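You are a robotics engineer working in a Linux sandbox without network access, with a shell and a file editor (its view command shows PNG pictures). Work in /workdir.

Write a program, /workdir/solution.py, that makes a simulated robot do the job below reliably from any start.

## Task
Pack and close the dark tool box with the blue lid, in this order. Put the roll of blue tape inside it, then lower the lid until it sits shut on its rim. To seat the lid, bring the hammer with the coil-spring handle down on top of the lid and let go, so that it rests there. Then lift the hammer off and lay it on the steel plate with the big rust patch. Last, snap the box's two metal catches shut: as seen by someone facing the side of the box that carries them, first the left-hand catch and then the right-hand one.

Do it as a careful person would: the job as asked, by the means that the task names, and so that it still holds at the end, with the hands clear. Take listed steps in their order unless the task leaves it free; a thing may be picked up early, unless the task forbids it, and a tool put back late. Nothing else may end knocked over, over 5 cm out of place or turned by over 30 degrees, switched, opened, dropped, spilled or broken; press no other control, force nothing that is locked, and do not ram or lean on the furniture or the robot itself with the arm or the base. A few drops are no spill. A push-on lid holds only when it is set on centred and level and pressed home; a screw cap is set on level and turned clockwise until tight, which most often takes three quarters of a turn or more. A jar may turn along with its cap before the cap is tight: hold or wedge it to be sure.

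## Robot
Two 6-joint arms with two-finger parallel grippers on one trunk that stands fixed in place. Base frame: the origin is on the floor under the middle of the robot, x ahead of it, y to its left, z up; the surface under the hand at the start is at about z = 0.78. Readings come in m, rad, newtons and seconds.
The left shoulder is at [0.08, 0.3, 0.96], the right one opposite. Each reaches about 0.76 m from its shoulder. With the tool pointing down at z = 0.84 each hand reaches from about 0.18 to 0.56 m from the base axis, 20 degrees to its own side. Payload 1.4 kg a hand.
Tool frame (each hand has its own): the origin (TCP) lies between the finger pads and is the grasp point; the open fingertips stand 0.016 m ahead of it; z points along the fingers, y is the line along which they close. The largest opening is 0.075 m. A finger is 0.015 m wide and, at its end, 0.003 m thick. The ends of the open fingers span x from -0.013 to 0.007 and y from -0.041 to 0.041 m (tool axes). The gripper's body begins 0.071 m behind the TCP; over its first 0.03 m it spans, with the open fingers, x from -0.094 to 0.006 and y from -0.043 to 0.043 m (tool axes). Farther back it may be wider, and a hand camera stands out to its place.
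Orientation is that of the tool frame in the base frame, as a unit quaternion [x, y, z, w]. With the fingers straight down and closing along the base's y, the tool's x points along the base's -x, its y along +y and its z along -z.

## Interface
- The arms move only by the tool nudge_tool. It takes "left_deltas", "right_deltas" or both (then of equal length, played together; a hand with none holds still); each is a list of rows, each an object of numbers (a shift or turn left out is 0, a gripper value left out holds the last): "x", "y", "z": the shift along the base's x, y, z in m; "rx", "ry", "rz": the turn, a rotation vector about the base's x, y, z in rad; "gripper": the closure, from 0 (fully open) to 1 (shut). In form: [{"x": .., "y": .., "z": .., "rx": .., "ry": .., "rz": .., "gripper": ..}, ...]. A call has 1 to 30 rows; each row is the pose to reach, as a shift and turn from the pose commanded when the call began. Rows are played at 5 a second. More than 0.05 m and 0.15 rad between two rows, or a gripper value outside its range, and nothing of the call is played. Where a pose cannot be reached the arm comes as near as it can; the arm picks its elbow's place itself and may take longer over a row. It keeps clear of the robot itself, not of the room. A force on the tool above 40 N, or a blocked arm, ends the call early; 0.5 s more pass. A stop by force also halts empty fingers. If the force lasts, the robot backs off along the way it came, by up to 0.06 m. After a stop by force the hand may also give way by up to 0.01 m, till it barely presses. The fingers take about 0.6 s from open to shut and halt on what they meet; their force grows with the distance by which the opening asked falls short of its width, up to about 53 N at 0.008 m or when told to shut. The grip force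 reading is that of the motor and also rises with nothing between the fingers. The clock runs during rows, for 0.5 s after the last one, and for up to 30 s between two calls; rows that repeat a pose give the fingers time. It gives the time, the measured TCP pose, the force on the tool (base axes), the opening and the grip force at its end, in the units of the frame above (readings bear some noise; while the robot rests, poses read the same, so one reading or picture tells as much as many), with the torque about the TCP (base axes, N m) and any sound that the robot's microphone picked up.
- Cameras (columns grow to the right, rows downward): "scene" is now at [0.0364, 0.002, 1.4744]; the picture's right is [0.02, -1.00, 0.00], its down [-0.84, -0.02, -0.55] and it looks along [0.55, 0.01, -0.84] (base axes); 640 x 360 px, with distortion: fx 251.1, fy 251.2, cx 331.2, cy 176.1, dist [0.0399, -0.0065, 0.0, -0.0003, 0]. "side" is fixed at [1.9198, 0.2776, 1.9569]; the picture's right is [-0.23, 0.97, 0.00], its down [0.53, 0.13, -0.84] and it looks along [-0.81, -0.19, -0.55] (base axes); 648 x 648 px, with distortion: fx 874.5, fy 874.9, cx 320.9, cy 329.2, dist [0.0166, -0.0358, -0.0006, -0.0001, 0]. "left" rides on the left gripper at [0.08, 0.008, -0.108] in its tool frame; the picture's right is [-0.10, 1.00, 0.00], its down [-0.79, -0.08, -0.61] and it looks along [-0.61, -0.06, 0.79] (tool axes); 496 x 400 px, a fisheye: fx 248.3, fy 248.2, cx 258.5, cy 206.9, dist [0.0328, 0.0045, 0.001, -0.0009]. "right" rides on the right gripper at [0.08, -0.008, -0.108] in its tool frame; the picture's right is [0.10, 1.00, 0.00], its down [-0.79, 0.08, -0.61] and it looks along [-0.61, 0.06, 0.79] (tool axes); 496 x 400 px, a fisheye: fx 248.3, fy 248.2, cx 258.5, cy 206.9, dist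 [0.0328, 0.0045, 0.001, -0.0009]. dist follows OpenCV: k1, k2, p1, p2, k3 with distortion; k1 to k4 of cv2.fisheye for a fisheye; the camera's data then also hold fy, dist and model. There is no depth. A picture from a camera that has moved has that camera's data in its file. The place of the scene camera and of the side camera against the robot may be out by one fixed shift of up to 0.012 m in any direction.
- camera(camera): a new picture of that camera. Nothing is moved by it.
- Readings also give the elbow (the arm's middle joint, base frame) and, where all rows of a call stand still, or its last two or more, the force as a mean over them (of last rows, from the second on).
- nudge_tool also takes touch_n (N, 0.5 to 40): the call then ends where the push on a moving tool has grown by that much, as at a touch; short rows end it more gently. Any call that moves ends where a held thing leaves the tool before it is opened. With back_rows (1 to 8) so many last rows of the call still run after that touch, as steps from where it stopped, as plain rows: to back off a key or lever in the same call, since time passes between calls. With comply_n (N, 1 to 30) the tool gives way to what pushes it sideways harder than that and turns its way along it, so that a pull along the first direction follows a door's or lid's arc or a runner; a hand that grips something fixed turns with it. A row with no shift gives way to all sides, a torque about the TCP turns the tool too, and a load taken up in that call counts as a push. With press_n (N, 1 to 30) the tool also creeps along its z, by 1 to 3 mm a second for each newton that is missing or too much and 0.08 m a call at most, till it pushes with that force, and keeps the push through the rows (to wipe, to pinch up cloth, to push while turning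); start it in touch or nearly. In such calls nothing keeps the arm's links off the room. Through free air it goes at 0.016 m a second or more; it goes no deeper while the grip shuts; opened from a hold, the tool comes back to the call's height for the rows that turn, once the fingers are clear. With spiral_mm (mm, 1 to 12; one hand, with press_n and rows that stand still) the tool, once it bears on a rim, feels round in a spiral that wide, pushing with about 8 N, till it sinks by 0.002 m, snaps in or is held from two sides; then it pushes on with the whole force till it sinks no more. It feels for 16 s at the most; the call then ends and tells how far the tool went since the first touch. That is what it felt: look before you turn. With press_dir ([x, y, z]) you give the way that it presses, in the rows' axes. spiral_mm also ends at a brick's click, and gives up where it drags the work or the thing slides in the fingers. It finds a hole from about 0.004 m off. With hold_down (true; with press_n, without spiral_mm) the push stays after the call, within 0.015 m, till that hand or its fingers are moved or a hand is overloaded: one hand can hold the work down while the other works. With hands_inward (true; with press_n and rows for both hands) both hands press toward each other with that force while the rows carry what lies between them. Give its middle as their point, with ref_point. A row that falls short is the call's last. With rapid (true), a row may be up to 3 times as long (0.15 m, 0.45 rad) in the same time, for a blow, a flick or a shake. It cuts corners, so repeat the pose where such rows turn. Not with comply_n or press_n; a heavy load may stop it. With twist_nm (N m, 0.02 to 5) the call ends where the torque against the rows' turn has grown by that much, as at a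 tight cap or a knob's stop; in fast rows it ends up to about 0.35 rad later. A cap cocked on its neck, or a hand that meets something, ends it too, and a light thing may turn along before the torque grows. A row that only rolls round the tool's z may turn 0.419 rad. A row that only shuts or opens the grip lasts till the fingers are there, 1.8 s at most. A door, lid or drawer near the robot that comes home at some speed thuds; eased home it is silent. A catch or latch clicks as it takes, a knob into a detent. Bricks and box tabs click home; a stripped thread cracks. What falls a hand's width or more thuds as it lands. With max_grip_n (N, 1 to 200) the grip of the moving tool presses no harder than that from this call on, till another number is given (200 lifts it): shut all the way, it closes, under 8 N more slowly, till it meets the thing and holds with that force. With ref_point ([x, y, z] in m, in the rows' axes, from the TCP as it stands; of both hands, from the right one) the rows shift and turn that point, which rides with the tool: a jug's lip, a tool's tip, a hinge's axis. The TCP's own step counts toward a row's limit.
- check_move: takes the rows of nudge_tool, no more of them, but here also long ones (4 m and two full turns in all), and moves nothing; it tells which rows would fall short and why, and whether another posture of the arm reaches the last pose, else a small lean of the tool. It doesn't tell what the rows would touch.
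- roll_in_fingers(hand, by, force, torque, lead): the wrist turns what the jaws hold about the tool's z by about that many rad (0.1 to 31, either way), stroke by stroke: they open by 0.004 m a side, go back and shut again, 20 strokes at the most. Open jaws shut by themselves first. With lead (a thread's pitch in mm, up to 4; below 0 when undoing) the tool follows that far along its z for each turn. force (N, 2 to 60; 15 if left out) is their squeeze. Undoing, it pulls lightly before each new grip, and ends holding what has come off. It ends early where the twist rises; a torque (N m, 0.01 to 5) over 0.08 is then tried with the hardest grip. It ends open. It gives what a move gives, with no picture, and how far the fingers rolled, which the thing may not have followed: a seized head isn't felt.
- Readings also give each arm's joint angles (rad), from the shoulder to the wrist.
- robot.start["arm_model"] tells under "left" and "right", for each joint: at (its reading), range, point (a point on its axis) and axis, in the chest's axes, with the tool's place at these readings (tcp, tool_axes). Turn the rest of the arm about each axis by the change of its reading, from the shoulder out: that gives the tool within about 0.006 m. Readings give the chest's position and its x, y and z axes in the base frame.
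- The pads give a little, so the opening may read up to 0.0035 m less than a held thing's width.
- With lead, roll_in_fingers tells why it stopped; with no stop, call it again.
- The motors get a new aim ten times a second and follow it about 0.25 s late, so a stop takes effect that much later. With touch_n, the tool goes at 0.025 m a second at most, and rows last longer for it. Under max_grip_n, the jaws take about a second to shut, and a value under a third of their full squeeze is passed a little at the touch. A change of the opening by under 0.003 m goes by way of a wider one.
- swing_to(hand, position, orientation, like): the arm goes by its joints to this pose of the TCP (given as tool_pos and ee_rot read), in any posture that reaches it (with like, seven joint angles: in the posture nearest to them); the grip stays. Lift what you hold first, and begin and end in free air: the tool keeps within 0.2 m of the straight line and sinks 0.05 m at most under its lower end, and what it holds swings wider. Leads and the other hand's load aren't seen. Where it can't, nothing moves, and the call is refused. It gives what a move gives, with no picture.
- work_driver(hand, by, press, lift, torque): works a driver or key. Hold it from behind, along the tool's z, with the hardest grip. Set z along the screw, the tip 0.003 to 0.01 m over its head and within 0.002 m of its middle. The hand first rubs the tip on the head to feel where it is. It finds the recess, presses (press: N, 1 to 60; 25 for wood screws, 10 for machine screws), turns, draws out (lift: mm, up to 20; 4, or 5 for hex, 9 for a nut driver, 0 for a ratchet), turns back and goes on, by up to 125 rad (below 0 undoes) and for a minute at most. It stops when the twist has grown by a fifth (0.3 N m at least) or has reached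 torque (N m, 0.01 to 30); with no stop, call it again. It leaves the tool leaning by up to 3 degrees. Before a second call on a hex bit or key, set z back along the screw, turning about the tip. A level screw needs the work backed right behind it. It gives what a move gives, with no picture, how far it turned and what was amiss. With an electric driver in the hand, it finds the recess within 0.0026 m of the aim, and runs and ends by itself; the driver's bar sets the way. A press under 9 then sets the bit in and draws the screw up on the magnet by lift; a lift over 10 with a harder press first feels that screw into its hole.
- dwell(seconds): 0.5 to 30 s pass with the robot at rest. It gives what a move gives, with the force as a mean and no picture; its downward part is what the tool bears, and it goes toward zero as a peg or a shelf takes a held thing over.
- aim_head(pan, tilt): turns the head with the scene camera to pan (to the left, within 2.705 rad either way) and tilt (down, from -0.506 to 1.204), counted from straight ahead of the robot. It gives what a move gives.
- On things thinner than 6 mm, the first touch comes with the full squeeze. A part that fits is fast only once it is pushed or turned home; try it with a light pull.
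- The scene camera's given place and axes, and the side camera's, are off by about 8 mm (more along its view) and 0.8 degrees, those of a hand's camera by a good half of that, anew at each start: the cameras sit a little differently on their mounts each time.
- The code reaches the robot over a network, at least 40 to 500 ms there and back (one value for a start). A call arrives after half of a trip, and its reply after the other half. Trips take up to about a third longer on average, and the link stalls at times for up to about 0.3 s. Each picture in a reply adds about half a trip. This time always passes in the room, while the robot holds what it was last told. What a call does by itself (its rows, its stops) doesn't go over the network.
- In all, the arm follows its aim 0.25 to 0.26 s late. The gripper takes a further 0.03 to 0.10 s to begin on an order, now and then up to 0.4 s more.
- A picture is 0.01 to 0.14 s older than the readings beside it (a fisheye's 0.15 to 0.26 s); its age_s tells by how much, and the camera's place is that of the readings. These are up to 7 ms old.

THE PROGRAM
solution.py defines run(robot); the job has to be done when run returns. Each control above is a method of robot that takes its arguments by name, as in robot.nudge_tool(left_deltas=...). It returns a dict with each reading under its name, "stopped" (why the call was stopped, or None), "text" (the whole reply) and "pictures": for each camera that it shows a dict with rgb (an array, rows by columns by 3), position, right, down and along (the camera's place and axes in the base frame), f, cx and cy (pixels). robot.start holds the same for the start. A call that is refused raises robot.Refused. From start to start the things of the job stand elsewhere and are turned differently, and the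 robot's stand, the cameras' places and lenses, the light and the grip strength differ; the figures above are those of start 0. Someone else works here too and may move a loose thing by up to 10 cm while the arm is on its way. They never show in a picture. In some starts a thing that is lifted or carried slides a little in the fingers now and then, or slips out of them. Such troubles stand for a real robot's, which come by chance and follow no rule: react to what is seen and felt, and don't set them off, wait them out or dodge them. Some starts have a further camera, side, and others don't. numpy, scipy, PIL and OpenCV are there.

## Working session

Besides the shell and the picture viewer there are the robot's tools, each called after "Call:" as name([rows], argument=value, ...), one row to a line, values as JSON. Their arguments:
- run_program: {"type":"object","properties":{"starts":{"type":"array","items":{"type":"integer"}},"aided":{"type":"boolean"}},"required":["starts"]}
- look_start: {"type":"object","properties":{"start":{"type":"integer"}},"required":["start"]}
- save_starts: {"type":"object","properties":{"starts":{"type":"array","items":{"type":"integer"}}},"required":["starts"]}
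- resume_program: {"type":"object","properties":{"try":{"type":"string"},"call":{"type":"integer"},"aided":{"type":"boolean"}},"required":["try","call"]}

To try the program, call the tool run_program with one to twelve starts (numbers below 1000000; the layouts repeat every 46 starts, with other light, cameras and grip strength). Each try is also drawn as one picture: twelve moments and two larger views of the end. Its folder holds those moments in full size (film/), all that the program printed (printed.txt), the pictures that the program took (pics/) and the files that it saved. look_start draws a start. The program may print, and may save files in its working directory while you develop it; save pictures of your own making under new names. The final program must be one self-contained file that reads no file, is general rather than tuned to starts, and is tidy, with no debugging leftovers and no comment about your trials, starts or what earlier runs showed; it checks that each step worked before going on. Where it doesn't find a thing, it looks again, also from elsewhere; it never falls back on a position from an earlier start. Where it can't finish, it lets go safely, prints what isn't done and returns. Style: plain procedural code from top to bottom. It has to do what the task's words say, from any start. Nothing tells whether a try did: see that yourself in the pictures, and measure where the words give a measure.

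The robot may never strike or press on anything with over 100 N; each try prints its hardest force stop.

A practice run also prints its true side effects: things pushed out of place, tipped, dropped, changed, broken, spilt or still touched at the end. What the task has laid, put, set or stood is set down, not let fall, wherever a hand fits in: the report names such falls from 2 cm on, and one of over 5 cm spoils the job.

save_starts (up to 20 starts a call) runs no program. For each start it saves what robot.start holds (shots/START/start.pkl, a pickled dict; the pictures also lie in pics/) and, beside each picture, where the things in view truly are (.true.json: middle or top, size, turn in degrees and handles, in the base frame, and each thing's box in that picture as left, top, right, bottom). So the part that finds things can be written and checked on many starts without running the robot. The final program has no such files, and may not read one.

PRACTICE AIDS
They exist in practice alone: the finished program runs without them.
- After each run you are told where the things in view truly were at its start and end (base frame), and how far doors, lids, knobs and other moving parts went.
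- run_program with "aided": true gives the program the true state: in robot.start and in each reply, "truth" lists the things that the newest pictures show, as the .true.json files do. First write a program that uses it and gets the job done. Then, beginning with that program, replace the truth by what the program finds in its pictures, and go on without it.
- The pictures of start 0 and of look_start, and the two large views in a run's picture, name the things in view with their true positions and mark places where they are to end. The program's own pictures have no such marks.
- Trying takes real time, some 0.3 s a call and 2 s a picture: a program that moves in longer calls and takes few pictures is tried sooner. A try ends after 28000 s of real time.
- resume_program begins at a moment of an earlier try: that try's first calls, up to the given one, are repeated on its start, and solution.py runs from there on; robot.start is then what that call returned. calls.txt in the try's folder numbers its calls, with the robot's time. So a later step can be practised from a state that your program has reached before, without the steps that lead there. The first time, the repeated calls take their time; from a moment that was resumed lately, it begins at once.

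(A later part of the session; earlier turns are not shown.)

Call:
run_program(starts=[121,135,94,95,1,4,5,7,9,10,18,26], aided=true)

```text
start 121: the program ran to its end; ended at 629 s after 217 calls; force stops 0; side effects: none; picture: runs/013_start121/film.png
truly, at the start (base frame, m): masking tape middle [0.308, 0.072, 0.792], turned -47.0 degrees; tool box middle [0.654, 0.052, 0.841], turned 160.0 degrees; tool box lid middle [0.593, -0.112, 0.998], turned to 105.0 degrees (shut 0.0, open 105.0); chipping hammer middle [0.455, 0.354, 0.794], turned -20.0 degrees; rusty base plate middle [0.453, -0.232, 0.784], turned -103.0 degrees; left tool box catch middle [0.804, 0.134, 0.879], turned to 90.0 degrees (shut 0.0, open 90.0); right tool box catch middle [0.594, 0.212, 0.879], turned to 90.0 degrees (shut 0.0, open 90.0); tube offcut middle [0.51, -0.47, 0.792], turned 110.0 degrees; tube offcut middle [0.595, -0.45, 0.792], turned -170.0 degrees; tube offcut middle [0.55, -0.535, 0.792], turned 150.0 degrees; fine grinding disc middle [0.498, 0.57, 0.789], turned 120.0 degrees; small bolt middle [0.374, 0.65, 0.784], turned 90.0 degrees; small bolt middle [0.414, 0.65, 0.784], turned 90.0 degrees; offcut tin middle [0.55, -0.67, 0.835], turned 90.0 degrees; coarse grinding disc middle [0.807, 0.333, 0.797], turned -171.0 degrees; wire brush middle [0.65, 0.6, 0.8], turned 90.0 degrees
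truly, at the end (base frame, m): masking tape middle [0.659, 0.057, 0.796], turned -12.0 degrees; tool box middle [0.657, 0.054, 0.841], turned 157.0 degrees; tool box lid middle [0.658, 0.056, 0.947], turned to -0.0 degrees (shut 0.0, open 105.0); chipping hammer middle [0.321, 0.042, 0.794], turned 115.0 degrees; rusty base plate middle [0.453, -0.232, 0.784], turned -103.0 degrees; left tool box catch middle [0.81, 0.13, 0.879], turned to 90.0 degrees (shut 0.0, open 90.0); right tool box catch middle [0.604, 0.217, 0.879], turned to 90.0 degrees (shut 0.0, open 90.0); vice jaw middle [0.198, -0.71, 0.85], slid to -0.0 (shut 0.0, open 0.08); vice screw bar middle [0.123, -0.71, 0.826], turned to -0.0 degrees (shut 0.0, open 200.0); small bolt middle [0.374, 0.65, 0.784], turned 90.0 degrees; small bolt middle [0.414, 0.65, 0.784], turned 90.0 degrees; tube offcut middle [0.51, -0.47, 0.792], turned 110.0 degrees; fine grinding disc middle [0.498, 0.57, 0.789], turned 120.0 degrees; tube offcut middle [0.55, -0.535, 0.792], turned 150.0 degrees; offcut tin middle [0.55, -0.67, 0.835], turned 90.0 degrees; fibre sanding disc middle [0.509, 0.741, 0.784], turned 160.0 degrees
truly, parts that move: tool box lid turns from 0 (shut) to 105 (open) degrees: 105 at the start, -0 to 105 on the way, -0 at the end; left tool box catch turns from 0 (shut) to 90 (open) degrees: 90 at the start, 90 to 90 on the way, 90 at the end; right tool box catch turns from 0 (shut) to 90 (open) degrees: 90 at the start, 90 to 90 on the way, 90 at the end; vice jaw slides from 0 (shut) to 80 (open) mm: -0 at the start, -0 to -0 on the way, -0 at the end; vice screw bar turns from 0 (shut) to 200 (open) degrees: -0 at the start, -0 to -0 on the way, -0 at the end; spindle lock button slides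 from 0 (shut) to 4 (open) mm: -0 at the start, -0 to -0 on the way, -0 at the end; grinder switch slides from 0 (shut) to 10 (open) mm: -0 at the start, -0 to -0 on the way, -0 at the end
Trouble, trying to rest the hammer on the lid: the box isn't where it was
Trouble, trying to rest the hammer on the lid: the box isn't where it was
Trouble, trying to rest the hammer on the lid: the hammer isn't where it was
Trouble, trying to rest the hammer on the lid: the hammer isn't where it was
Trouble, trying to rest the hammer on the lid: the hammer isn't where it was
Not done: rest the hammer on the lid; lay the hammer on the plate; snap the left catch; snap the right catch; draw the hands clear

start 135: the program ran to its end; ended at 394 s after 180 calls; force stops 0; side effects: none; picture: runs/013_start135/film.png
truly, at the start (base frame, m): masking tape middle [0.358, 0.05, 0.792], turned -156.0 degrees; tool box middle [0.668, -0.12, 0.841], turned 180.0 degrees; tool box lid middle [0.668, -0.295, 0.998], turned to 105.0 degrees (shut 0.0, open 105.0); chipping hammer middle [0.617, 0.154, 0.794], turned -94.0 degrees; rusty base plate middle [0.507, -0.477, 0.784], turned 68.0 degrees; left tool box catch middle [0.78, 0.01, 0.879], turned to 90.0 degrees (shut 0.0, open 90.0); right tool box catch middle [0.556, 0.01, 0.879], turned to 90.0 degrees (shut 0.0, open 90.0); fine grinding disc middle [0.548, 0.42, 0.789], turned 120.0 degrees; small bolt middle [0.424, 0.5, 0.784], turned 90.0 degrees; small bolt middle [0.464, 0.5, 0.784], turned 90.0 degrees; fibre sanding disc middle [0.568, 0.581, 0.782], turned 120.0 degrees; fibre sanding disc middle [0.559, 0.591, 0.784], turned 160.0 degrees; wire brush middle [0.7, 0.45, 0.8], turned 90.0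 degrees; fibre sanding disc middle [0.588, 0.634, 0.781], turned 90.0 degrees; tube offcut middle [0.56, -0.62, 0.792], turned 110.0 degrees; flat file middle [0.78, 0.458, 0.789], turned 90.0 degrees
truly, at the end (base frame, m): masking tape middle [0.653, -0.135, 0.796], turned -157.0 degrees; tool box middle [0.659, -0.126, 0.841], turned 179.0 degrees; tool box lid middle [0.659, -0.124, 0.947], turned to -0.0 degrees (shut 0.0, open 105.0); chipping hammer middle [0.512, -0.496, 0.8], turned 85.0 degrees; rusty base plate middle [0.507, -0.477, 0.784], turned 68.0 degrees; left tool box catch middle [0.772, -0.013, 0.901], turned to 0.0 degrees (shut 0.0, open 90.0); right tool box catch middle [0.548, -0.011, 0.901], turned to 0.0 degrees (shut 0.0, open 90.0); socket switch middle [0.324, 0.645, 0.834], turned to 10.0 degrees (shut -10.0, open 10.0); small bolt middle [0.424, 0.5, 0.784], turned 90.0 degrees; small bolt middle [0.464, 0.5, 0.784], turned 90.0 degrees; vice jaw middle [0.248, -0.86, 0.85], slid to -0.0 (shut 0.0, open 0.08); fine grinding disc middle [0.548, 0.42, 0.789], turned 120.0 degrees; vice screw bar middle [0.173, -0.86, 0.826], turned to -0.0 degrees (shut 0.0, open 200.0); fibre sanding disc middle [0.559, 0.591, 0.784], turned 160.0 degrees; fibre sanding disc middle [0.568, 0.581, 0.782], turned 120.0 degrees; tube offcut middle [0.56, -0.62, 0.792], turned 110.0 degrees
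truly, parts that move: tool box lid turns from 0 (shut) to 105 (open) degrees: 105 at the start, -0 to 105 on the way, -0 at the end; left tool box catch turns from 0 (shut) to 90 (open) degrees: 90 at the start, 0 to 90 on the way, 0 at the end; right tool box catch turns from 0 (shut) to 90 (open) degrees: 90 at the start, -0 to 90 on the way, 0 at the end; vice jaw slides from 0 (shut) to 80 (open) mm: -0 at the start, -0 to -0 on the way, -0 at the end; vice screw bar turns from 0 (shut) to 200 (open) degrees: -0 at the start, -0 to -0 on the way, -0 at the end; socket switch turns from -10 (shut) to 10 (open) degrees: 10 at the start, 10 to 10 on the way, 10 at the end; spindle lock button slides from 0 (shut) to 4 (open) mm: -0 at the start, -0 to -0 on the way, -0 at the end

start 94: the program ran to its end; ended at 486 s after 197 calls; force stops 0; side effects: none; picture: runs/013_start94/film.png
truly, at the start (base frame, m): masking tape middle [0.344, 0.015, 0.792], turned -102.0 degrees; tool box middle [0.643, -0.091, 0.841], turned 168.0 degrees; tool box lid middle [0.605, -0.261, 0.998], turned to 105.0 degrees (shut 0.0, open 105.0); chipping hammer middle [0.457, 0.253, 0.794], turned -19.0 degrees; rusty base plate middle [0.513, -0.391, 0.784], turned -152.0 degrees; left tool box catch middle [0.78, 0.011, 0.879], turned to 90.0 degrees (shut 0.0, open 90.0); right tool box catch middle [0.562, 0.06, 0.879], turned to 90.0 degrees (shut 0.0, open 90.0); fine grinding disc middle [0.498, 0.47, 0.789], turned 120.0 degrees; small bolt middle [0.374, 0.55, 0.784], turned 90.0 degrees; small bolt middle [0.414, 0.55, 0.784], turned 90.0 degrees; tube offcut middle [0.51, -0.57, 0.792], turned 110.0 degrees; wire brush middle [0.65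, 0.5, 0.8], turned 90.0 degrees; fibre sanding disc middle [0.518, 0.631, 0.782], turned 120.0 degrees; fibre sanding disc middle [0.509, 0.641, 0.784], turned 160.0 degrees; tube offcut middle [0.595, -0.55, 0.792], turned -170.0 degrees; flat file middle [0.73, 0.508, 0.789], turned 90.0 degrees
truly, at the end (base frame, m): masking tape middle [0.655, -0.118, 0.796], turned 170.0 degrees; tool box middle [0.643, -0.117, 0.841], turned 175.0 degrees; tool box lid middle [0.644, -0.115, 0.947], turned to -0.0 degrees (shut 0.0, open 105.0); chipping hammer middle [0.551, -0.399, 0.8], turned -157.0 degrees; rusty base plate middle [0.513, -0.391, 0.784], turned -152.0 degrees; left tool box catch middle [0.766, -0.014, 0.901], turned to 0.0 degrees (shut 0.0, open 90.0); right tool box catch middle [0.543, 0.007, 0.901], turned to 0.0 degrees (shut 0.0, open 90.0); socket switch middle [0.274, 0.695, 0.834], turned to 10.0 degrees (shut -10.0, open 10.0); small bolt middle [0.374, 0.55, 0.784], turned 90.0 degrees; small bolt middle [0.414, 0.55, 0.784], turned 90.0 degrees; grinder plug middle [0.275, 0.78, 0.842], turned 90.0 degrees; vice jaw middle [0.198, -0.81, 0.85], slid to -0.0 (shut 0.0, open 0.08); vice screw bar middle [0.123, -0.81, 0.826], turned to -0.0 degrees (shut 0.0, open 200.0); fine grinding disc middle [0.498, 0.47, 0.789], turned 120.0 degrees; tube offcut middle [0.51, -0.57, 0.792], turned 110.0 degrees; fibre sanding disc middle [0.509, 0.641, 0.784], turned 160.0 degrees
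truly, parts that move: tool box lid turns from 0 (shut) to 105 (open) degrees: 105 at the start, -0 to 105 on the way, -0 at the end; left tool box catch turns from 0 (shut) to 90 (open) degrees: 90 at the start, 0 to 90 on the way, 0 at the end; right tool box catch turns from 0 (shut) to 90 (open) degrees: 90 at the start, -0 to 90 on the way, 0 at the end; socket switch turns from -10 (shut) to 10 (open) degrees: 10 at the start, 10 to 10 on the way, 10 at the end; vice jaw slides from 0 (shut) to 80 (open) mm: -0 at the start, -0 to -0 on the way, -0 at the end; vice screw bar turns from 0 (shut) to 200 (open) degrees: -0 at the start, -0 to -0 on the way, -0 at the end; spindle lock button slides from 0 (shut) to 4 (open) mm: -0 at the start, -0 to -0 on the way, -0 at the end; grinder switch slides from 0 (shut) to 10 (open) mm: -0 at the start, -0 to -0 on the way, -0 at the end

start 95: the program ran to its end; ended at 349 s after 157 calls; force stops 0; side effects: none; picture: runs/013_start95/film.png
truly, at the start (base frame, m): masking tape middle [0.551, 0.137, 0.792], turned 167.0 degrees; tool box middle [0.592, -0.072, 0.841], turned -175.0 degrees; tool box lid middle [0.609, -0.246, 0.998], turned to 105.0 degrees (shut 0.0, open 105.0); chipping hammer middle [0.61, 0.335, 0.794], turned 173.0 degrees; rusty base plate middle [0.648, -0.329, 0.784], turned -67.0 degrees; left tool box catch middle [0.691, 0.068, 0.879], turned to 90.0 degrees (shut 0.0, open 90.0); right tool box catch middle [0.468, 0.046, 0.879], turned to 90.0 degrees (shut 0.0, open 90.0); vice screw bar middle [0.373, -0.76, 0.826], turned to -0.0 degrees (shut 0.0, open 200.0); vice jaw middle [0.448, -0.76, 0.85], slid to -0.0 (shut 0.0, open 0.08); small bolt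 middle [0.624, 0.6, 0.784], turned 90.0 degrees; tube offcut middle [0.76, -0.52, 0.792], turned 110.0 degrees; small bolt middle [0.664, 0.6, 0.784], turned 90.0 degrees; fine grinding disc middle [0.748, 0.52, 0.789], turned 120.0 degrees
truly, at the end (base frame, m): masking tape middle [0.596, -0.097, 0.796], turned -172.0 degrees; tool box middle [0.594, -0.077, 0.841], turned -175.0 degrees; tool box lid middle [0.593, -0.075, 0.947], turned to -0.0 degrees (shut 0.0, open 105.0); chipping hammer middle [0.673, -0.328, 0.8], turned 165.0 degrees; rusty base plate middle [0.648, -0.329, 0.784], turned -67.0 degrees; left tool box catch middle [0.695, 0.046, 0.901], turned to 0.0 degrees (shut 0.0, open 90.0); right tool box catch middle [0.472, 0.027, 0.901], turned to 0.0 degrees (shut 0.0, open 90.0); vice screw bar middle [0.373, -0.76, 0.826], turned to -0.0 degrees (shut 0.0, open 200.0); vice jaw middle [0.448, -0.76, 0.85], slid to -0.0 (shut 0.0, open 0.08); socket switch middle [0.524, 0.745, 0.834], turned to 10.0 degrees (shut -10.0, open 10.0)
truly, parts that move: tool box lid turns from 0 (shut) to 105 (open) degrees: 105 at the start, -0 to 105 on the way, -0 at the end; left tool box catch turns from 0 (shut) to 90 (open) degrees: 90 at the start, -0 to 90 on the way, 0 at the end; right tool box catch turns from 0 (shut) to 90 (open) degrees: 90 at the start, -0 to 90 on the way, 0 at the end; vice screw bar turns from 0 (shut) to 200 (open) degrees: -0 at the start, -0 to -0 on the way, -0 at the end; vice jaw slides from 0 (shut) to 80 (open) mm: -0 at the start, -0 to -0 on the way, -0 at the end; socket switch turns from -10 (shut) to 10 (open) degrees: 10 at the start, 10 to 10 on the way, 10 at the end; spindle lock button slides from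 0 (shut) to 4 (open) mm: -0 at the start, -0 to -0 on the way, -0 at the end
Trouble, trying to rest the hammer on the lid: the hammer isn't where it was

start 1: the program ran to its end; ended at 311 s after 146 calls; force stops 0; side effects: none; picture: runs/013_start1/film.png
truly, at the start (base frame, m): masking tape middle [0.263, 0.162, 0.792], turned 90.0 degrees; tool box middle [0.568, -0.046, 0.841], turned -177.0 degrees; tool box lid middle [0.576, -0.22, 0.998], turned to 105.0 degrees (shut 0.0, open 105.0); chipping hammer middle [0.42, 0.288, 0.794], turned -180.0 degrees; rusty base plate middle [0.47, -0.34, 0.784], turned 139.0 degrees; left tool box catch middle [0.674, 0.088, 0.879], turned to 90.0 degrees (shut 0.0, open 90.0); right tool box catch middle [0.451, 0.079, 0.879], turned to 90.0 degrees (shut 0.0, open 90.0); fine grinding disc middle [0.448, 0.47, 0.789], turned 120.0 degrees; small bolt middle [0.364, 0.55, 0.784], turned 90.0 degrees; small bolt middle [0.324, 0.55, 0.784], turned 90.0 degrees; wire brush middle [0.6, 0.5, 0.8], turned 90.0 degrees; tube offcut middle [0.46, -0.57, 0.792], turned 110.0 degrees; fibre sanding disc middle [0.468, 0.631, 0.782], turned 120.0 degrees; tube offcut middle [0.545, -0.55, 0.792], turned -170.0 degrees; fibre sanding disc middle [0.459, 0.641, 0.784], turned 160.0 degrees; flat file middle [0.68, 0.508, 0.789], turned 90.0 degrees
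truly, at the end (base frame, m): masking tape middle [0.563, -0.036, 0.796], turned 9.0 degrees; tool box middle [0.569, -0.048, 0.841], turned -178.0 degrees; tool box lid middle [0.569, -0.046, 0.947], turned to -0.0 degrees (shut 0.0, open 105.0); chipping hammer middle [0.489, -0.357, 0.801], turned 137.0 degrees; rusty base plate middle [0.47, -0.34, 0.784], turned 139.0 degrees; left tool box catch middle [0.677, 0.07, 0.901], turned to 0.0 degrees (shut 0.0, open 90.0); right tool box catch middle [0.453, 0.062, 0.901], turned to 0.0 degrees (shut 0.0, open 90.0); socket switch middle [0.224, 0.695, 0.834], turned to 10.0 degrees (shut -10.0, open 10.0); small bolt middle [0.324, 0.55, 0.784], turned 90.0 degrees; small bolt middle [0.364, 0.55, 0.784], turned 90.0 degrees; fine grinding disc middle [0.448, 0.47, 0.789], turned 120.0 degrees; tube offcut middle [0.46, -0.57, 0.792], turned 110.0 degrees; vice jaw middle [0.148, -0.81, 0.85], slid to -0.0 (shut 0.0, open 0.08); fibre sanding disc middle [0.459, 0.641, 0.784], turned 160.0 degrees; fibre sanding disc middle [0.468, 0.631, 0.782], turned 120.0 degrees; vice screw bar middle [0.073, -0.81, 0.826], turned to -0.0 degrees (shut 0.0, open 200.0)
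truly, parts that move: tool box lid turns from 0 (shut) to 105 (open) degrees: 105 at the start, -0 to 105 on the way, -0 at the end; left tool box catch turns from 0 (shut) to 90 (open) degrees: 90 at the start, -0 to 90 on the way, 0 at the end; right tool box catch turns from 0 (shut) to 90 (open) degrees: 90 at the start, -0 to 90 on the way, 0 at the end; socket switch turns from -10 (shut) to 10 (open) degrees: 10 at the start, 10 to 10 on the way, 10 at the end; vice jaw slides from 0 (shut) to 80 (open) mm: -0 at the start, -0 to -0 on the way, -0 at the end; vice screw bar turns from 0 (shut) to 200 (open) degrees: -0 at the start, -0 to -0 on the way, -0 at the end; spindle lock button slides from 0 (shut) to 4 (open) mm: -0 at the start, -0 to -0 on the way, -0 at the end; grinder switch slides from 0 (shut) to 10 (open) mm: -0 at the start, -0 to -0 on the way, -0 at the end

start 4: the program ran to its end; ended at 373 s after 151 calls; force stops 0; side effects: none; picture: runs/013_start4/film.png
truly, at the start (base frame, m): masking tape middle [0.313, 0.017, 0.792], turned 90.0 degrees; tool box middle [0.52, -0.153, 0.841], turned -180.0 degrees; tool box lid middle [0.52, -0.328, 0.998], turned to 105.0 degrees (shut 0.0, open 105.0); chipping hammer middle [0.523, 0.266, 0.794], turned 175.0 degrees; rusty base plate middle [0.335, -0.501, 0.784], turned -94.0 degrees; left tool box catch middle [0.632, -0.024, 0.879], turned to 90.0 degrees (shut 0.0, open 90.0); right tool box catch middle [0.408, -0.024, 0.879], turned to 90.0 degrees (shut 0.0, open 90.0); fine grinding disc middle [0.498, 0.47, 0.789], turned 120.0 degrees; small bolt middle [0.374, 0.55, 0.784], turned 90.0 degrees; small bolt middle [0.414, 0.55, 0.784], turned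 90.0 degrees; wire brush middle [0.65, 0.5, 0.8], turned 90.0 degrees; fibre sanding disc middle [0.518, 0.631, 0.782], turned 120.0 degrees; fibre sanding disc middle [0.509, 0.641, 0.784], turned 160.0 degrees; tube offcut middle [0.595, -0.55, 0.792], turned -170.0 degrees; tube offcut middle [0.51, -0.57, 0.792], turned 110.0 degrees; flat file middle [0.73, 0.508, 0.789], turned 90.0 degrees
truly, at the end (base frame, m): masking tape middle [0.459, -0.168, 0.796], turned 17.0 degrees; tool box middle [0.515, -0.16, 0.841], turned 180.0 degrees; tool box lid middle [0.515, -0.158, 0.947], turned to -0.0 degrees (shut 0.0, open 105.0); chipping hammer middle [0.343, -0.491, 0.8], turned -108.0 degrees; rusty base plate middle [0.335, -0.501, 0.784], turned -94.0 degrees; left tool box catch middle [0.627, -0.046, 0.901], turned to 0.0 degrees (shut 0.0, open 90.0); right tool box catch middle [0.403, -0.046, 0.901], turned to 0.0 degrees (shut 0.0, open 90.0); small bolt middle [0.374, 0.55, 0.784], turned 90.0 degrees; small bolt middle [0.414, 0.55, 0.784], turned 90.0 degrees; vice jaw middle [0.198, -0.81, 0.85], slid to -0.0 (shut 0.0, open 0.08); fine grinding disc middle [0.498, 0.47, 0.789], turned 120.0 degrees; vice screw bar middle [0.123, -0.81, 0.826], turned to -0.0 degrees (shut 0.0, open 200.0); tube offcut middle [0.51, -0.57, 0.792], turned 110.0 degrees; fibre sanding disc middle [0.509, 0.641, 0.784], turned 160.0 degrees; fibre sanding disc middle [0.518, 0.631, 0.782], turned 120.0 degrees; tube offcut middle [0.55, -0.635, 0.792], turned 150.0 degrees
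truly, parts that move: tool box lid turns from 0 (shut) to 105 (open) degrees: 105 at the start, -0 to 105 on the way, -0 at the end; left tool box catch turns from 0 (shut) to 90 (open) degrees: 90 at the start, -0 to 90 on the way, 0 at the end; right tool box catch turns from 0 (shut) to 90 (open) degrees: 90 at the start, -0 to 90 on the way, 0 at the end; vice jaw slides from 0 (shut) to 80 (open) mm: -0 at the start, -0 to -0 on the way, -0 at the end; vice screw bar turns from 0 (shut) to 200 (open) degrees: -0 at the start, -0 to -0 on the way, -0 at the end; spindle lock button slides from 0 (shut) to 4 (open) mm: -0 at the start, -0 to -0 on the way, -0 at the end; grinder switch slides from 0 (shut) to 10 (open) mm: -0 at the start, -0 to -0 on the way, -0 at the end

start 5: the program ran to its end; ended at 342 s after 146 calls; force stops 0; side effects: none; picture: runs/013_start5/film.png
truly, at the start (base frame, m): masking tape middle [0.344, 0.152, 0.792], turned -171.0 degrees; tool box middle [0.539, -0.154, 0.841], turned 170.0 degrees; tool box lid middle [0.51, -0.326, 0.998], turned to 105.0 degrees (shut 0.0, open 105.0); chipping hammer middle [0.553, 0.2, 0.794], turned -94.0 degrees; rusty base plate middle [0.493, -0.433, 0.784], turned -179.0 degrees; left tool box catch middle [0.671, -0.045, 0.879], turned to 90.0 degrees (shut 0.0, open 90.0); right tool box catch middle [0.45, -0.008, 0.879], turned to 90.0 degrees (shut 0.0, open 90.0); fine grinding disc middle [0.498, 0.47, 0.789], turned 120.0 degrees; tube offcut middle [0.51, -0.57, 0.792], turned 110.0 degrees; small bolt middle [0.414, 0.55, 0.784], turned 90.0 degrees; small bolt middle [0.374, 0.55, 0.784], turned 90.0 degrees; tube offcut middle [0.595, -0.55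, 0.792], turned -170.0 degrees; tube offcut middle [0.55, -0.635, 0.792], turned 150.0 degrees; wire brush middle [0.65, 0.5, 0.8], turned 90.0 degrees; fibre sanding disc middle [0.518, 0.631, 0.782], turned 120.0 degrees; fibre sanding disc middle [0.509, 0.641, 0.784], turned 160.0 degrees
truly, at the end (base frame, m): masking tape middle [0.538, -0.131, 0.796], turned 146.0 degrees; tool box middle [0.54, -0.154, 0.841], turned 171.0 degrees; tool box lid middle [0.54, -0.152, 0.947], turned to -0.0 degrees (shut 0.0, open 105.0); chipping hammer middle [0.524, -0.441, 0.801], turned 177.0 degrees; rusty base plate middle [0.493, -0.433, 0.784], turned -179.0 degrees; left tool box catch middle [0.669, -0.06, 0.901], turned to 0.0 degrees (shut 0.0, open 90.0); right tool box catch middle [0.448, -0.024, 0.901], turned to 0.1 degrees (shut 0.0, open 90.0); small bolt middle [0.374, 0.55, 0.784], turned 90.0 degrees; small bolt middle [0.414, 0.55, 0.784], turned 90.0 degrees; vice jaw middle [0.198, -0.81, 0.85], slid to -0.0 (shut 0.0, open 0.08); vice screw bar middle [0.123, -0.81, 0.826], turned to -0.0 degrees (shut 0.0, open 200.0); fine grinding disc middle [0.498, 0.47, 0.789], turned 120.0 degrees; tube offcut middle [0.51, -0.57, 0.792], turned 110.0 degrees; fibre sanding disc middle [0.509, 0.641, 0.784], turned 160.0 degrees; fibre sanding disc middle [0.518, 0.631, 0.782], turned 120.0 degrees; tube offcut middle [0.55, -0.635, 0.792], turned 150.0 degrees
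truly, parts that move: tool box lid turns from 0 (shut) to 105 (open) degrees: 105 at the start, -0 to 105 on the way, -0 at the end; left tool box catch turns from 0 (shut) to 90 (open) degrees: 90 at the start, -0 to 90 on the way, 0 at the end; right tool box catch turns from 0 (shut) to 90 (open) degrees: 90 at the start, 0.1 to 90 on the way, 0.1 at the end; vice jaw slides from 0 (shut) to 80 (open) mm: -0 at the start, -0 to -0 on the way, -0 at the end; vice screw bar turns from 0 (shut) to 200 (open) degrees: -0 at the start, -0 to -0 on the way, -0 at the end; socket switch turns from -10 (shut) to 10 (open) degrees: 10 at the start, 10 to 10 on the way, 10 at the end; spindle lock button slides from 0 (shut) to 4 (open) mm: -0 at the start, -0 to -0 on the way, -0 at the end; grinder switch slides from 0 (shut) to 10 (open) mm: -0 at the start, -0 to -0 on the way, -0 at the end

start 7: the program ran to its end; ended at 496 s after 209 calls; force stops 0; side effects: none; picture: runs/013_start7/film.png
truly, at the start (base frame, m): masking tape middle [0.363, 0.229, 0.792], turned 90.0 degrees; tool box middle [0.563, -0.067, 0.841], turned 173.0 degrees; tool box lid middle [0.541, -0.24, 0.998], turned to 105.0 degrees (shut 0.0, open 105.0); chipping hammer middle [0.52, 0.355, 0.794], turned -180.0 degrees; rusty base plate middle [0.373, -0.319, 0.784], turned 70.0 degrees; left tool box catch middle [0.691, 0.047, 0.879], turned to 90.0 degrees (shut 0.0, open 90.0); right tool box catch middle [0.469, 0.076, 0.879], turned to 90.0 degrees (shut 0.0, open 90.0); tube offcut middle [0.56, -0.52, 0.792], turned 110.0 degrees; fine grinding disc middle [0.548, 0.52, 0.789], turned 120.0 degrees; tube offcut middle [0.645, -0.5, 0.792],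 turned -170.0 degrees; tube offcut middle [0.6, -0.585, 0.792], turned 150.0 degrees; small bolt middle [0.424, 0.6, 0.784], turned 90.0 degrees; small bolt middle [0.464, 0.6, 0.784], turned 90.0 degrees; vice jaw middle [0.248, -0.76, 0.85], slid to -0.0 (shut 0.0, open 0.08); offcut tin middle [0.6, -0.72, 0.835], turned 90.0 degrees; vice screw bar middle [0.173, -0.76, 0.826], turned to -0.0 degrees (shut 0.0, open 200.0)
truly, at the end (base frame, m): masking tape middle [0.562, -0.087, 0.796], turned 5.0 degrees; tool box middle [0.567, -0.072, 0.841], turned 171.0 degrees; tool box lid middle [0.567, -0.07, 0.947], turned to -0.0 degrees (shut 0.0, open 105.0); chipping hammer middle [0.366, -0.332, 0.8], turned 78.0 degrees; rusty base plate middle [0.373, -0.319, 0.784], turned 70.0 degrees; left tool box catch middle [0.695, 0.023, 0.901], turned to 0.0 degrees (shut 0.0, open 90.0); right tool box catch middle [0.473, 0.057, 0.901], turned to 0.0 degrees (shut 0.0, open 90.0); vice jaw middle [0.248, -0.76, 0.85], slid to -0.0 (shut 0.0, open 0.08); socket switch middle [0.324, 0.745, 0.834], turned to 10.0 degrees (shut -10.0, open 10.0); vice screw bar middle [0.173, -0.76, 0.826], turned to -0.0 degrees (shut 0.0, open 200.0); small bolt middle [0.424, 0.6, 0.784], turned 90.0 degrees; small bolt middle [0.464, 0.6, 0.784], turned 90.0 degrees; fine grinding disc middle [0.548, 0.52, 0.789], turned 120.0 degrees; tube offcut middle [0.56, -0.52, 0.792], turned 110.0 degrees; fibre sanding disc middle [0.559, 0.691, 0.784], turned 160.0 degrees
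truly, parts that move: tool box lid turns from 0 (shut) to 105 (open) degrees: 105 at the start, -0 to 105 on the way, -0 at the end; left tool box catch turns from 0 (shut) to 90 (open) degrees: 90 at the start, -0 to 90 on the way, 0 at the end; right tool box catch turns from 0 (shut) to 90 (open) degrees: 90 at the start, 0 to 90 on the way, 0 at the end; vice jaw slides from 0 (shut) to 80 (open) mm: -0 at the start, -0 to -0 on the way, -0 at the end; vice screw bar turns from 0 (shut) to 200 (open) degrees: -0 at the start, -0 to -0 on the way, -0 at the end; socket switch turns from -10 (shut) to 10 (open) degrees: 10 at the start, 10 to 10 on the way, 10 at the end; spindle lock button slides from 0 (shut) to 4 (open) mm: -0 at the start, -0 to -0 on the way, -0 at the end; grinder switch slides from 0 (shut) to 10 (open) mm: -0 at the start, -0 to -0 on the way, -0 at the end
Trouble, trying to lay the hammer on the plate: the fingers didn't get down beside the hammer
Trouble, trying to lay the hammer on the plate: the fingers didn't get down beside the hammer
Trouble, trying to lay the hammer on the plate: the hammer isn't where it was

start 9: the program ran to its end; ended at 362 s after 181 calls; force stops 0; side effects: none; picture: runs/013_start9/film.png
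truly, at the start (base frame, m): masking tape middle [0.336, 0.131, 0.792], turned 76.0 degrees; tool box middle [0.595, -0.128, 0.841], turned -178.0 degrees; tool box lid middle [0.6, -0.303, 0.998], turned to 105.0 degrees (shut 0.0, open 105.0); chipping hammer middle [0.624, 0.194, 0.794], turned -106.0 degrees; rusty base plate middle [0.512, -0.349, 0.784], turned 23.0 degrees; left tool box catch middle [0.703, 0.005, 0.879], turned to 90.0 degrees (shut 0.0, open 90.0); right tool box catch middle [0.479, -0.002, 0.879], turned to 90.0 degrees (shut 0.0, open 90.0); fine grinding disc middle [0.548, 0.52, 0.789], turned 120.0 degrees; small bolt middle [0.424, 0.6, 0.784], turned 90.0 degrees; small bolt middle [0.464, 0.6, 0.784], turned 90.0 degrees; tube offcut middle [0.56, -0.52, 0.792], turned 110.0 degrees; wire brush middle [0.7, 0.55, 0.8], turned 90.0 degrees; fibre sanding disc middle [0.568, 0.681, 0.782], turned 120.0 degrees; fibre sanding disc middle [0.559, 0.691, 0.784], turned 160.0 degrees; tube offcut middle [0.645, -0.5, 0.792], turned -170.0 degrees
truly, at the end (base frame, m): masking tape middle [0.592, -0.117, 0.796], turned 28.0 degrees; tool box middle [0.593, -0.129, 0.841], turned -179.0 degrees; tool box lid middle [0.593, -0.127, 0.947], turned to -0.0 degrees (shut 0.0, open 105.0); chipping hammer middle [0.554, -0.358, 0.801], turned -163.0 degrees; rusty base plate middle [0.512, -0.349, 0.784], turned 23.0 degrees; left tool box catch middle [0.703, -0.013, 0.901], turned to 0.2 degrees (shut 0.0, open 90.0); right tool box catch middle [0.479, -0.016, 0.901], turned to 0.2 degrees (shut 0.0, open 90.0); vice jaw middle [0.248, -0.76, 0.85], slid to -0.0 (shut 0.0, open 0.08); socket switch middle [0.324, 0.745, 0.834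], turned to 10.0 degrees (shut -10.0, open 10.0); vice screw bar middle [0.173, -0.76, 0.826], turned to -0.0 degrees (shut 0.0, open 200.0); small bolt middle [0.424, 0.6, 0.784], turned 90.0 degrees; small bolt middle [0.464, 0.6, 0.784], turned 90.0 degrees; grinder plug middle [0.325, 0.83, 0.842], turned 90.0 degrees; fine grinding disc middle [0.548, 0.52, 0.789], turned 120.0 degrees; tube offcut middle [0.56, -0.52, 0.792], turned 110.0 degrees; fibre sanding disc middle [0.559, 0.691, 0.784], turned 160.0 degrees
truly, parts that move: tool box lid turns from 0 (shut) to 105 (open) degrees: 105 at the start, -0 to 105 on the way, -0 at the end; left tool box catch turns from 0 (shut) to 90 (open) degrees: 90 at the start, 0 to 90 on the way, 0.2 at the end; right tool box catch turns from 0 (shut) to 90 (open) degrees: 90 at the start, -0 to 90 on the way, 0.2 at the end; socket switch turns from -10 (shut) to 10 (open) degrees: 10 at the start, 10 to 10 on the way, 10 at the end; vice jaw slides from 0 (shut) to 80 (open) mm: -0 at the start, -0 to -0 on the way, -0 at the end; vice screw bar turns from 0 (shut) to 200 (open) degrees: -0 at the start, -0 to -0 on the way, -0 at the end; spindle lock button slides from 0 (shut) to 4 (open) mm: -0 at the start, -0 to -0 on the way, -0 at the end; grinder switch slides from 0 (shut) to 10 (open) mm: -0 at the start, -0 to -0 on the way, -0 at the end
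Trouble, trying to snap the left catch: the left hand was stopped: stopped in row 4 (left hand): the arm was blocked (hand on something outside); the commanded pose is no
Trouble, trying to snap the left catch: the left hand was stopped: stopped in row 4 (left hand): the arm was blocked (hand on something outside); the commanded pose is no

start 10: the program ran to its end; ended at 337 s after 154 calls; force stops 0; side effects: none; picture: runs/013_start10/film.png
truly, at the start (base frame, m): masking tape middle [0.313, 0.059, 0.792], turned 90.0 degrees; tool box middle [0.52, -0.111, 0.841], turned 180.0 degrees; tool box lid middle [0.52, -0.286, 0.998], turned to 105.0 degrees (shut 0.0, open 105.0); chipping hammer middle [0.394, 0.251, 0.794], turned -6.0 degrees; rusty base plate middle [0.373, -0.543, 0.784], turned -56.0 degrees; left tool box catch middle [0.632, 0.019, 0.879], turned to 90.0 degrees (shut 0.0, open 90.0); right tool box catch middle [0.408, 0.019, 0.879], turned to 90.0 degrees (shut 0.0, open 90.0); fine grinding disc middle [0.498, 0.47, 0.789], turned 120.0 degrees; tube offcut middle [0.51, -0.57, 0.792], turned 110.0 degrees; small bolt middle [0.414, 0.55, 0.784], turned 90.0 degrees; small bolt middle [0.374, 0.55, 0.784], turned 90.0 degrees; tube offcut middle [0.595, -0.55, 0.792], turned -170.0 degrees; tube offcut middle [0.55, -0.635, 0.792], turned 150.0 degrees; wire brush middle [0.65, 0.5, 0.8], turned 90.0 degrees; fibre sanding disc middle [0.518, 0.631, 0.782], turned 120.0 degrees; fibre sanding disc middle [0.509, 0.641, 0.784], turned 160.0 degrees
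truly, at the end (base frame, m): masking tape middle [0.467, -0.13, 0.796], turned 7.0 degrees; tool box middle [0.521, -0.115, 0.841], turned 179.0 degrees; tool box lid middle [0.521, -0.113, 0.947], turned to -0.0 degrees (shut 0.0, open 105.0); chipping hammer middle [0.386, -0.569, 0.8], turned 119.0 degrees; rusty base plate middle [0.373, -0.543, 0.784], turned -56.0 degrees; left tool box catch middle [0.635, -0.003, 0.901], turned to 0.0 degrees (shut 0.0, open 90.0); right tool box catch middle [0.411, 0.001, 0.901], turned to 0.0 degrees (shut 0.0, open 90.0); socket switch middle [0.274, 0.695, 0.834], turned to 10.0 degrees (shut -10.0, open 10.0); small bolt middle [0.374, 0.55, 0.784], turned 90.0 degrees; small bolt middle [0.414, 0.55, 0.784], turned 90.0 degrees; vice jaw middle [0.198, -0.81, 0.85], slid to -0.0 (shut 0.0, open 0.08); fine grinding disc middle [0.498, 0.47, 0.789], turned 120.0 degrees; tube offcut middle [0.51, -0.57, 0.792], turned 110.0 degrees; vice screw bar middle [0.123, -0.81, 0.826], turned to -0.0 degrees (shut 0.0, open 200.0); fibre sanding disc middle [0.509, 0.641, 0.784], turned 160.0 degrees; fibre sanding disc middle [0.518, 0.631, 0.782], turned 120.0 degrees
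truly, parts that move: tool box lid turns from 0 (shut) to 105 (open) degrees: 105 at the start, -0 to 105 on the way, -0 at the end; left tool box catch turns from 0 (shut) to 90 (open) degrees: 90 at the start, -0 to 90 on the way, 0 at the end; right tool box catch turns from 0 (shut) to 90 (open) degrees: 90 at the start, -0 to 90 on the way, 0 at the end; socket switch turns from -10 (shut) to 10 (open) degrees: 10 at the start, 10 to 10 on the way, 10 at the end; vice jaw slides from 0 (shut) to 80 (open) mm: -0 at the start, -0 to -0 on the way, -0 at the end; vice screw bar turns from 0 (shut) to 200 (open) degrees: -0 at the start, -0 to -0 on the way, -0 at the end

start 18: the program ran to its end; ended at 579 s after 257 calls; force stops 0; side effects: none; picture: runs/013_start18/film.png
truly, at the start (base frame, m): masking tape middle [0.313, -0.019, 0.792], turned 90.0 degrees; tool box middle [0.52, -0.188, 0.841], turned 180.0 degrees; tool box lid middle [0.52, -0.363, 0.998], turned to 105.0 degrees (shut 0.0, open 105.0); chipping hammer middle [0.601, 0.097, 0.794], turned 72.0 degrees; rusty base plate middle [0.521, -0.467, 0.784], turned -43.0 degrees; left tool box catch middle [0.632, -0.058, 0.879], turned to 90.0 degrees (shut 0.0, open 90.0); right tool box catch middle [0.408, -0.058, 0.879], turned to 90.0 degrees (shut 0.0, open 90.0); fine grinding disc middle [0.498, 0.42, 0.789], turned 120.0 degrees; small bolt middle [0.414, 0.5, 0.784], turned 90.0 degrees; small bolt middle [0.374, 0.5, 0.784], turned 90.0 degrees; wire brush middle [0.65, 0.45, 0.8], turned 90.0 degrees; fibre sanding disc middle [0.518, 0.581, 0.782], turned 120.0 degrees; fibre sanding disc middle [0.509, 0.591, 0.784], turned 160.0 degrees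; fibre sanding disc middle [0.538, 0.634, 0.781], turned 90.0 degrees; flat file middle [0.73, 0.458, 0.789], turned 90.0 degrees; tube offcut middle [0.51, -0.62, 0.792], turned 110.0 degrees
truly, at the end (base frame, m): masking tape middle [0.428, -0.203, 0.796], turned 12.0 degrees; tool box middle [0.513, -0.2, 0.841], turned 176.0 degrees; tool box lid middle [0.513, -0.198, 0.947], turned to -0.0 degrees (shut 0.0, open 105.0); chipping hammer middle [0.49, -0.457, 0.8], turned 0.0 degrees; rusty base plate middle [0.521, -0.467, 0.784], turned -43.0 degrees; left tool box catch middle [0.634, -0.081, 0.892], turned to 48.9 degrees (shut 0.0, open 90.0); right tool box catch middle [0.41, -0.063, 0.879], turned to 90.0 degrees (shut 0.0, open 90.0); small bolt middle [0.374, 0.5, 0.784], turned 90.0 degrees; small bolt middle [0.414, 0.5, 0.784], turned 90.0 degrees; fine grinding disc middle [0.498, 0.42, 0.789], turned 120.0 degrees; fibre sanding disc middle [0.509, 0.591, 0.784], turned 160.0 degrees; tube offcut middle [0.51, -0.62, 0.792], turned 110.0 degrees; fibre sanding disc middle [0.518, 0.581, 0.782], turned 120.0 degrees; vice jaw middle [0.198, -0.86, 0.85], slid to -0.0 (shut 0.0, open 0.08); vice screw bar middle [0.123, -0.86, 0.826], turned to -0.0 degrees (shut 0.0, open 200.0); fibre sanding disc middle [0.538, 0.634, 0.781], turned 90.0 degrees
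truly, parts that move: tool box lid turns from 0 (shut) to 105 (open) degrees: 105 at the start, -0 to 105 on the way, -0 at the end; left tool box catch turns from 0 (shut) to 90 (open) degrees: 90 at the start, 48.9 to 90 on the way, 48.9 at the end; right tool box catch turns from 0 (shut) to 90 (open) degrees: 90 at the start, 90 to 90 on the way, 90 at the end; vice jaw slides from 0 (shut) to 80 (open) mm: -0 at the start, -0 to -0 on the way, -0 at the end; vice screw bar turns from 0 (shut) to 200 (open) degrees: -0 at the start, -0 to -0 on the way, -0 at the end; socket switch turns from -10 (shut) to 10 (open) degrees: 10 at the start, 10 to 10 on the way, 10 at the end; spindle lock button slides from 0 (shut) to 4 (open) mm: -0 at the start, -0 to -0 on the way, -0 at the end; grinder switch slides from 0 (shut) to 10 (open) mm: -0 at the start, -0 to -0 on the way, -0 at the end
Trouble, trying to rest the hammer on the lid: the left hand was stopped: stopped in row 6 (left hand): the held thing left the tool; the commanded pose is now the measur
Trouble, trying to snap the left catch: the left hand was stopped: stopped in row 4 (left hand): the arm was blocked (hand on something outside); the commanded pose is no
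Trouble, trying to snap the left catch: the left hand was stopped: stopped in row 4 (left hand): the arm was blocked (hand on something outside); the commanded pose is no
Trouble, trying to snap the left catch: the left hand was stopped: stopped in row 4 (left hand): the arm was blocked (hand on something outside); the commanded pose is no
Trouble, trying to snap the left catch: the left hand was stopped: stopped in row 4 (left hand): the arm was blocked (hand on something outside); the commanded pose is no
Trouble, trying to snap the left catch: the left hand was stopped: stopped in row 4 (left hand): the arm was blocked (hand on something outside); the commanded pose is no
Not done: snap the left catch; snap the right catch; draw the hands clear

start 26: the program ran to its end; ended at 395 s after 177 calls; force stops 0; side effects: none; picture: runs/013_start26/film.png
truly, at the start (base frame, m): masking tape middle [0.256, 0.143, 0.792], turned -124.0 degrees; tool box middle [0.572, -0.07, 0.841], turned 180.0 degrees; tool box lid middle [0.572, -0.245, 0.998], turned to 105.0 degrees (shut 0.0, open 105.0); chipping hammer middle [0.493, 0.255, 0.794], turned 4.0 degrees; rusty base plate middle [0.376, -0.282, 0.784], turned 178.0 degrees; left tool box catch middle [0.684, 0.06, 0.879], turned to 90.0 degrees (shut 0.0, open 90.0); right tool box catch middle [0.46, 0.06, 0.879], turned to 90.0 degrees (shut 0.0, open 90.0); tube offcut middle [0.46, -0.57, 0.792], turned 110.0 degrees; fine grinding disc middle [0.448, 0.47, 0.789], turned 120.0 degrees; tube offcut middle [0.545, -0.55, 0.792], turned -170.0 degrees; small bolt middle [0.364, 0.55, 0.784], turned 90.0 degrees; tube offcut middle [0.5, -0.635, 0.792], turned 150.0 degrees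; small bolt middle [0.324, 0.55, 0.784], turned 90.0 degrees; wire brush middle [0.6, 0.5, 0.8], turned 90.0 degrees; fibre sanding disc middle [0.468, 0.631, 0.782], turned 120.0 degrees; fibre sanding disc middle [0.459, 0.641, 0.784], turned 160.0 degrees
truly, at the end (base frame, m): masking tape middle [0.575, -0.059, 0.796], turned 160.0 degrees; tool box middle [0.573, -0.071, 0.841], turned 180.0 degrees; tool box lid middle [0.573, -0.069, 0.947], turned to -0.0 degrees (shut 0.0, open 105.0); chipping hammer middle [0.403, -0.283, 0.801], turned 157.0 degrees; rusty base plate middle [0.376, -0.282, 0.784], turned 178.0 degrees; left tool box catch middle [0.685, 0.043, 0.901], turned to 0.0 degrees (shut 0.0, open 90.0); right tool box catch middle [0.461, 0.043, 0.901], turned to 0.0 degrees (shut 0.0, open 90.0); socket switch middle [0.224, 0.695, 0.834], turned to 10.0 degrees (shut -10.0, open 10.0); small bolt middle [0.324, 0.55, 0.784], turned 90.0 degrees; small bolt middle [0.364, 0.55, 0.784], turned 90.0 degrees; grinder plug middle [0.225, 0.78, 0.842], turned 90.0 degrees; fine grinding disc middle [0.448, 0.47, 0.789], turned 120.0 degrees; vice jaw middle [0.148, -0.81, 0.85], slid to -0.0 (shut 0.0, open 0.08); tube offcut middle [0.46, -0.57, 0.792], turned 110.0 degrees; fibre sanding disc middle [0.459, 0.641, 0.784], turned 160.0 degrees; fibre sanding disc middle [0.468, 0.631, 0.782], turned 120.0 degrees
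truly, parts that move: tool box lid turns from 0 (shut) to 105 (open) degrees: 105 at the start, -0 to 105 on the way, -0 at the end; left tool box catch turns from 0 (shut) to 90 (open) degrees: 90 at the start, -0 to 90 on the way, 0 at the end; right tool box catch turns from 0 (shut) to 90 (open) degrees: 90 at the start, -0 to 90 on the way, 0 at the end; socket switch turns from -10 (shut) to 10 (open) degrees: 10 at the start, 10 to 10 on the way, 10 at the end; vice jaw slides from 0 (shut) to 80 (open) mm: -0 at the start, -0 to -0 on the way, -0 at the end; spindle lock button slides from 0 (shut) to 4 (open) mm: -0 at the start, -0 to -0 on the way, -0 at the end; grinder switch slides from 0 (shut) to 10 (open) mm: -0 at the start, -0 to -0 on the way, -0 at the end; vice screw bar turns from 0 (shut) to 200 (open) degrees: -0 at the start, -0 to -0 on the way, -0 at the end
```

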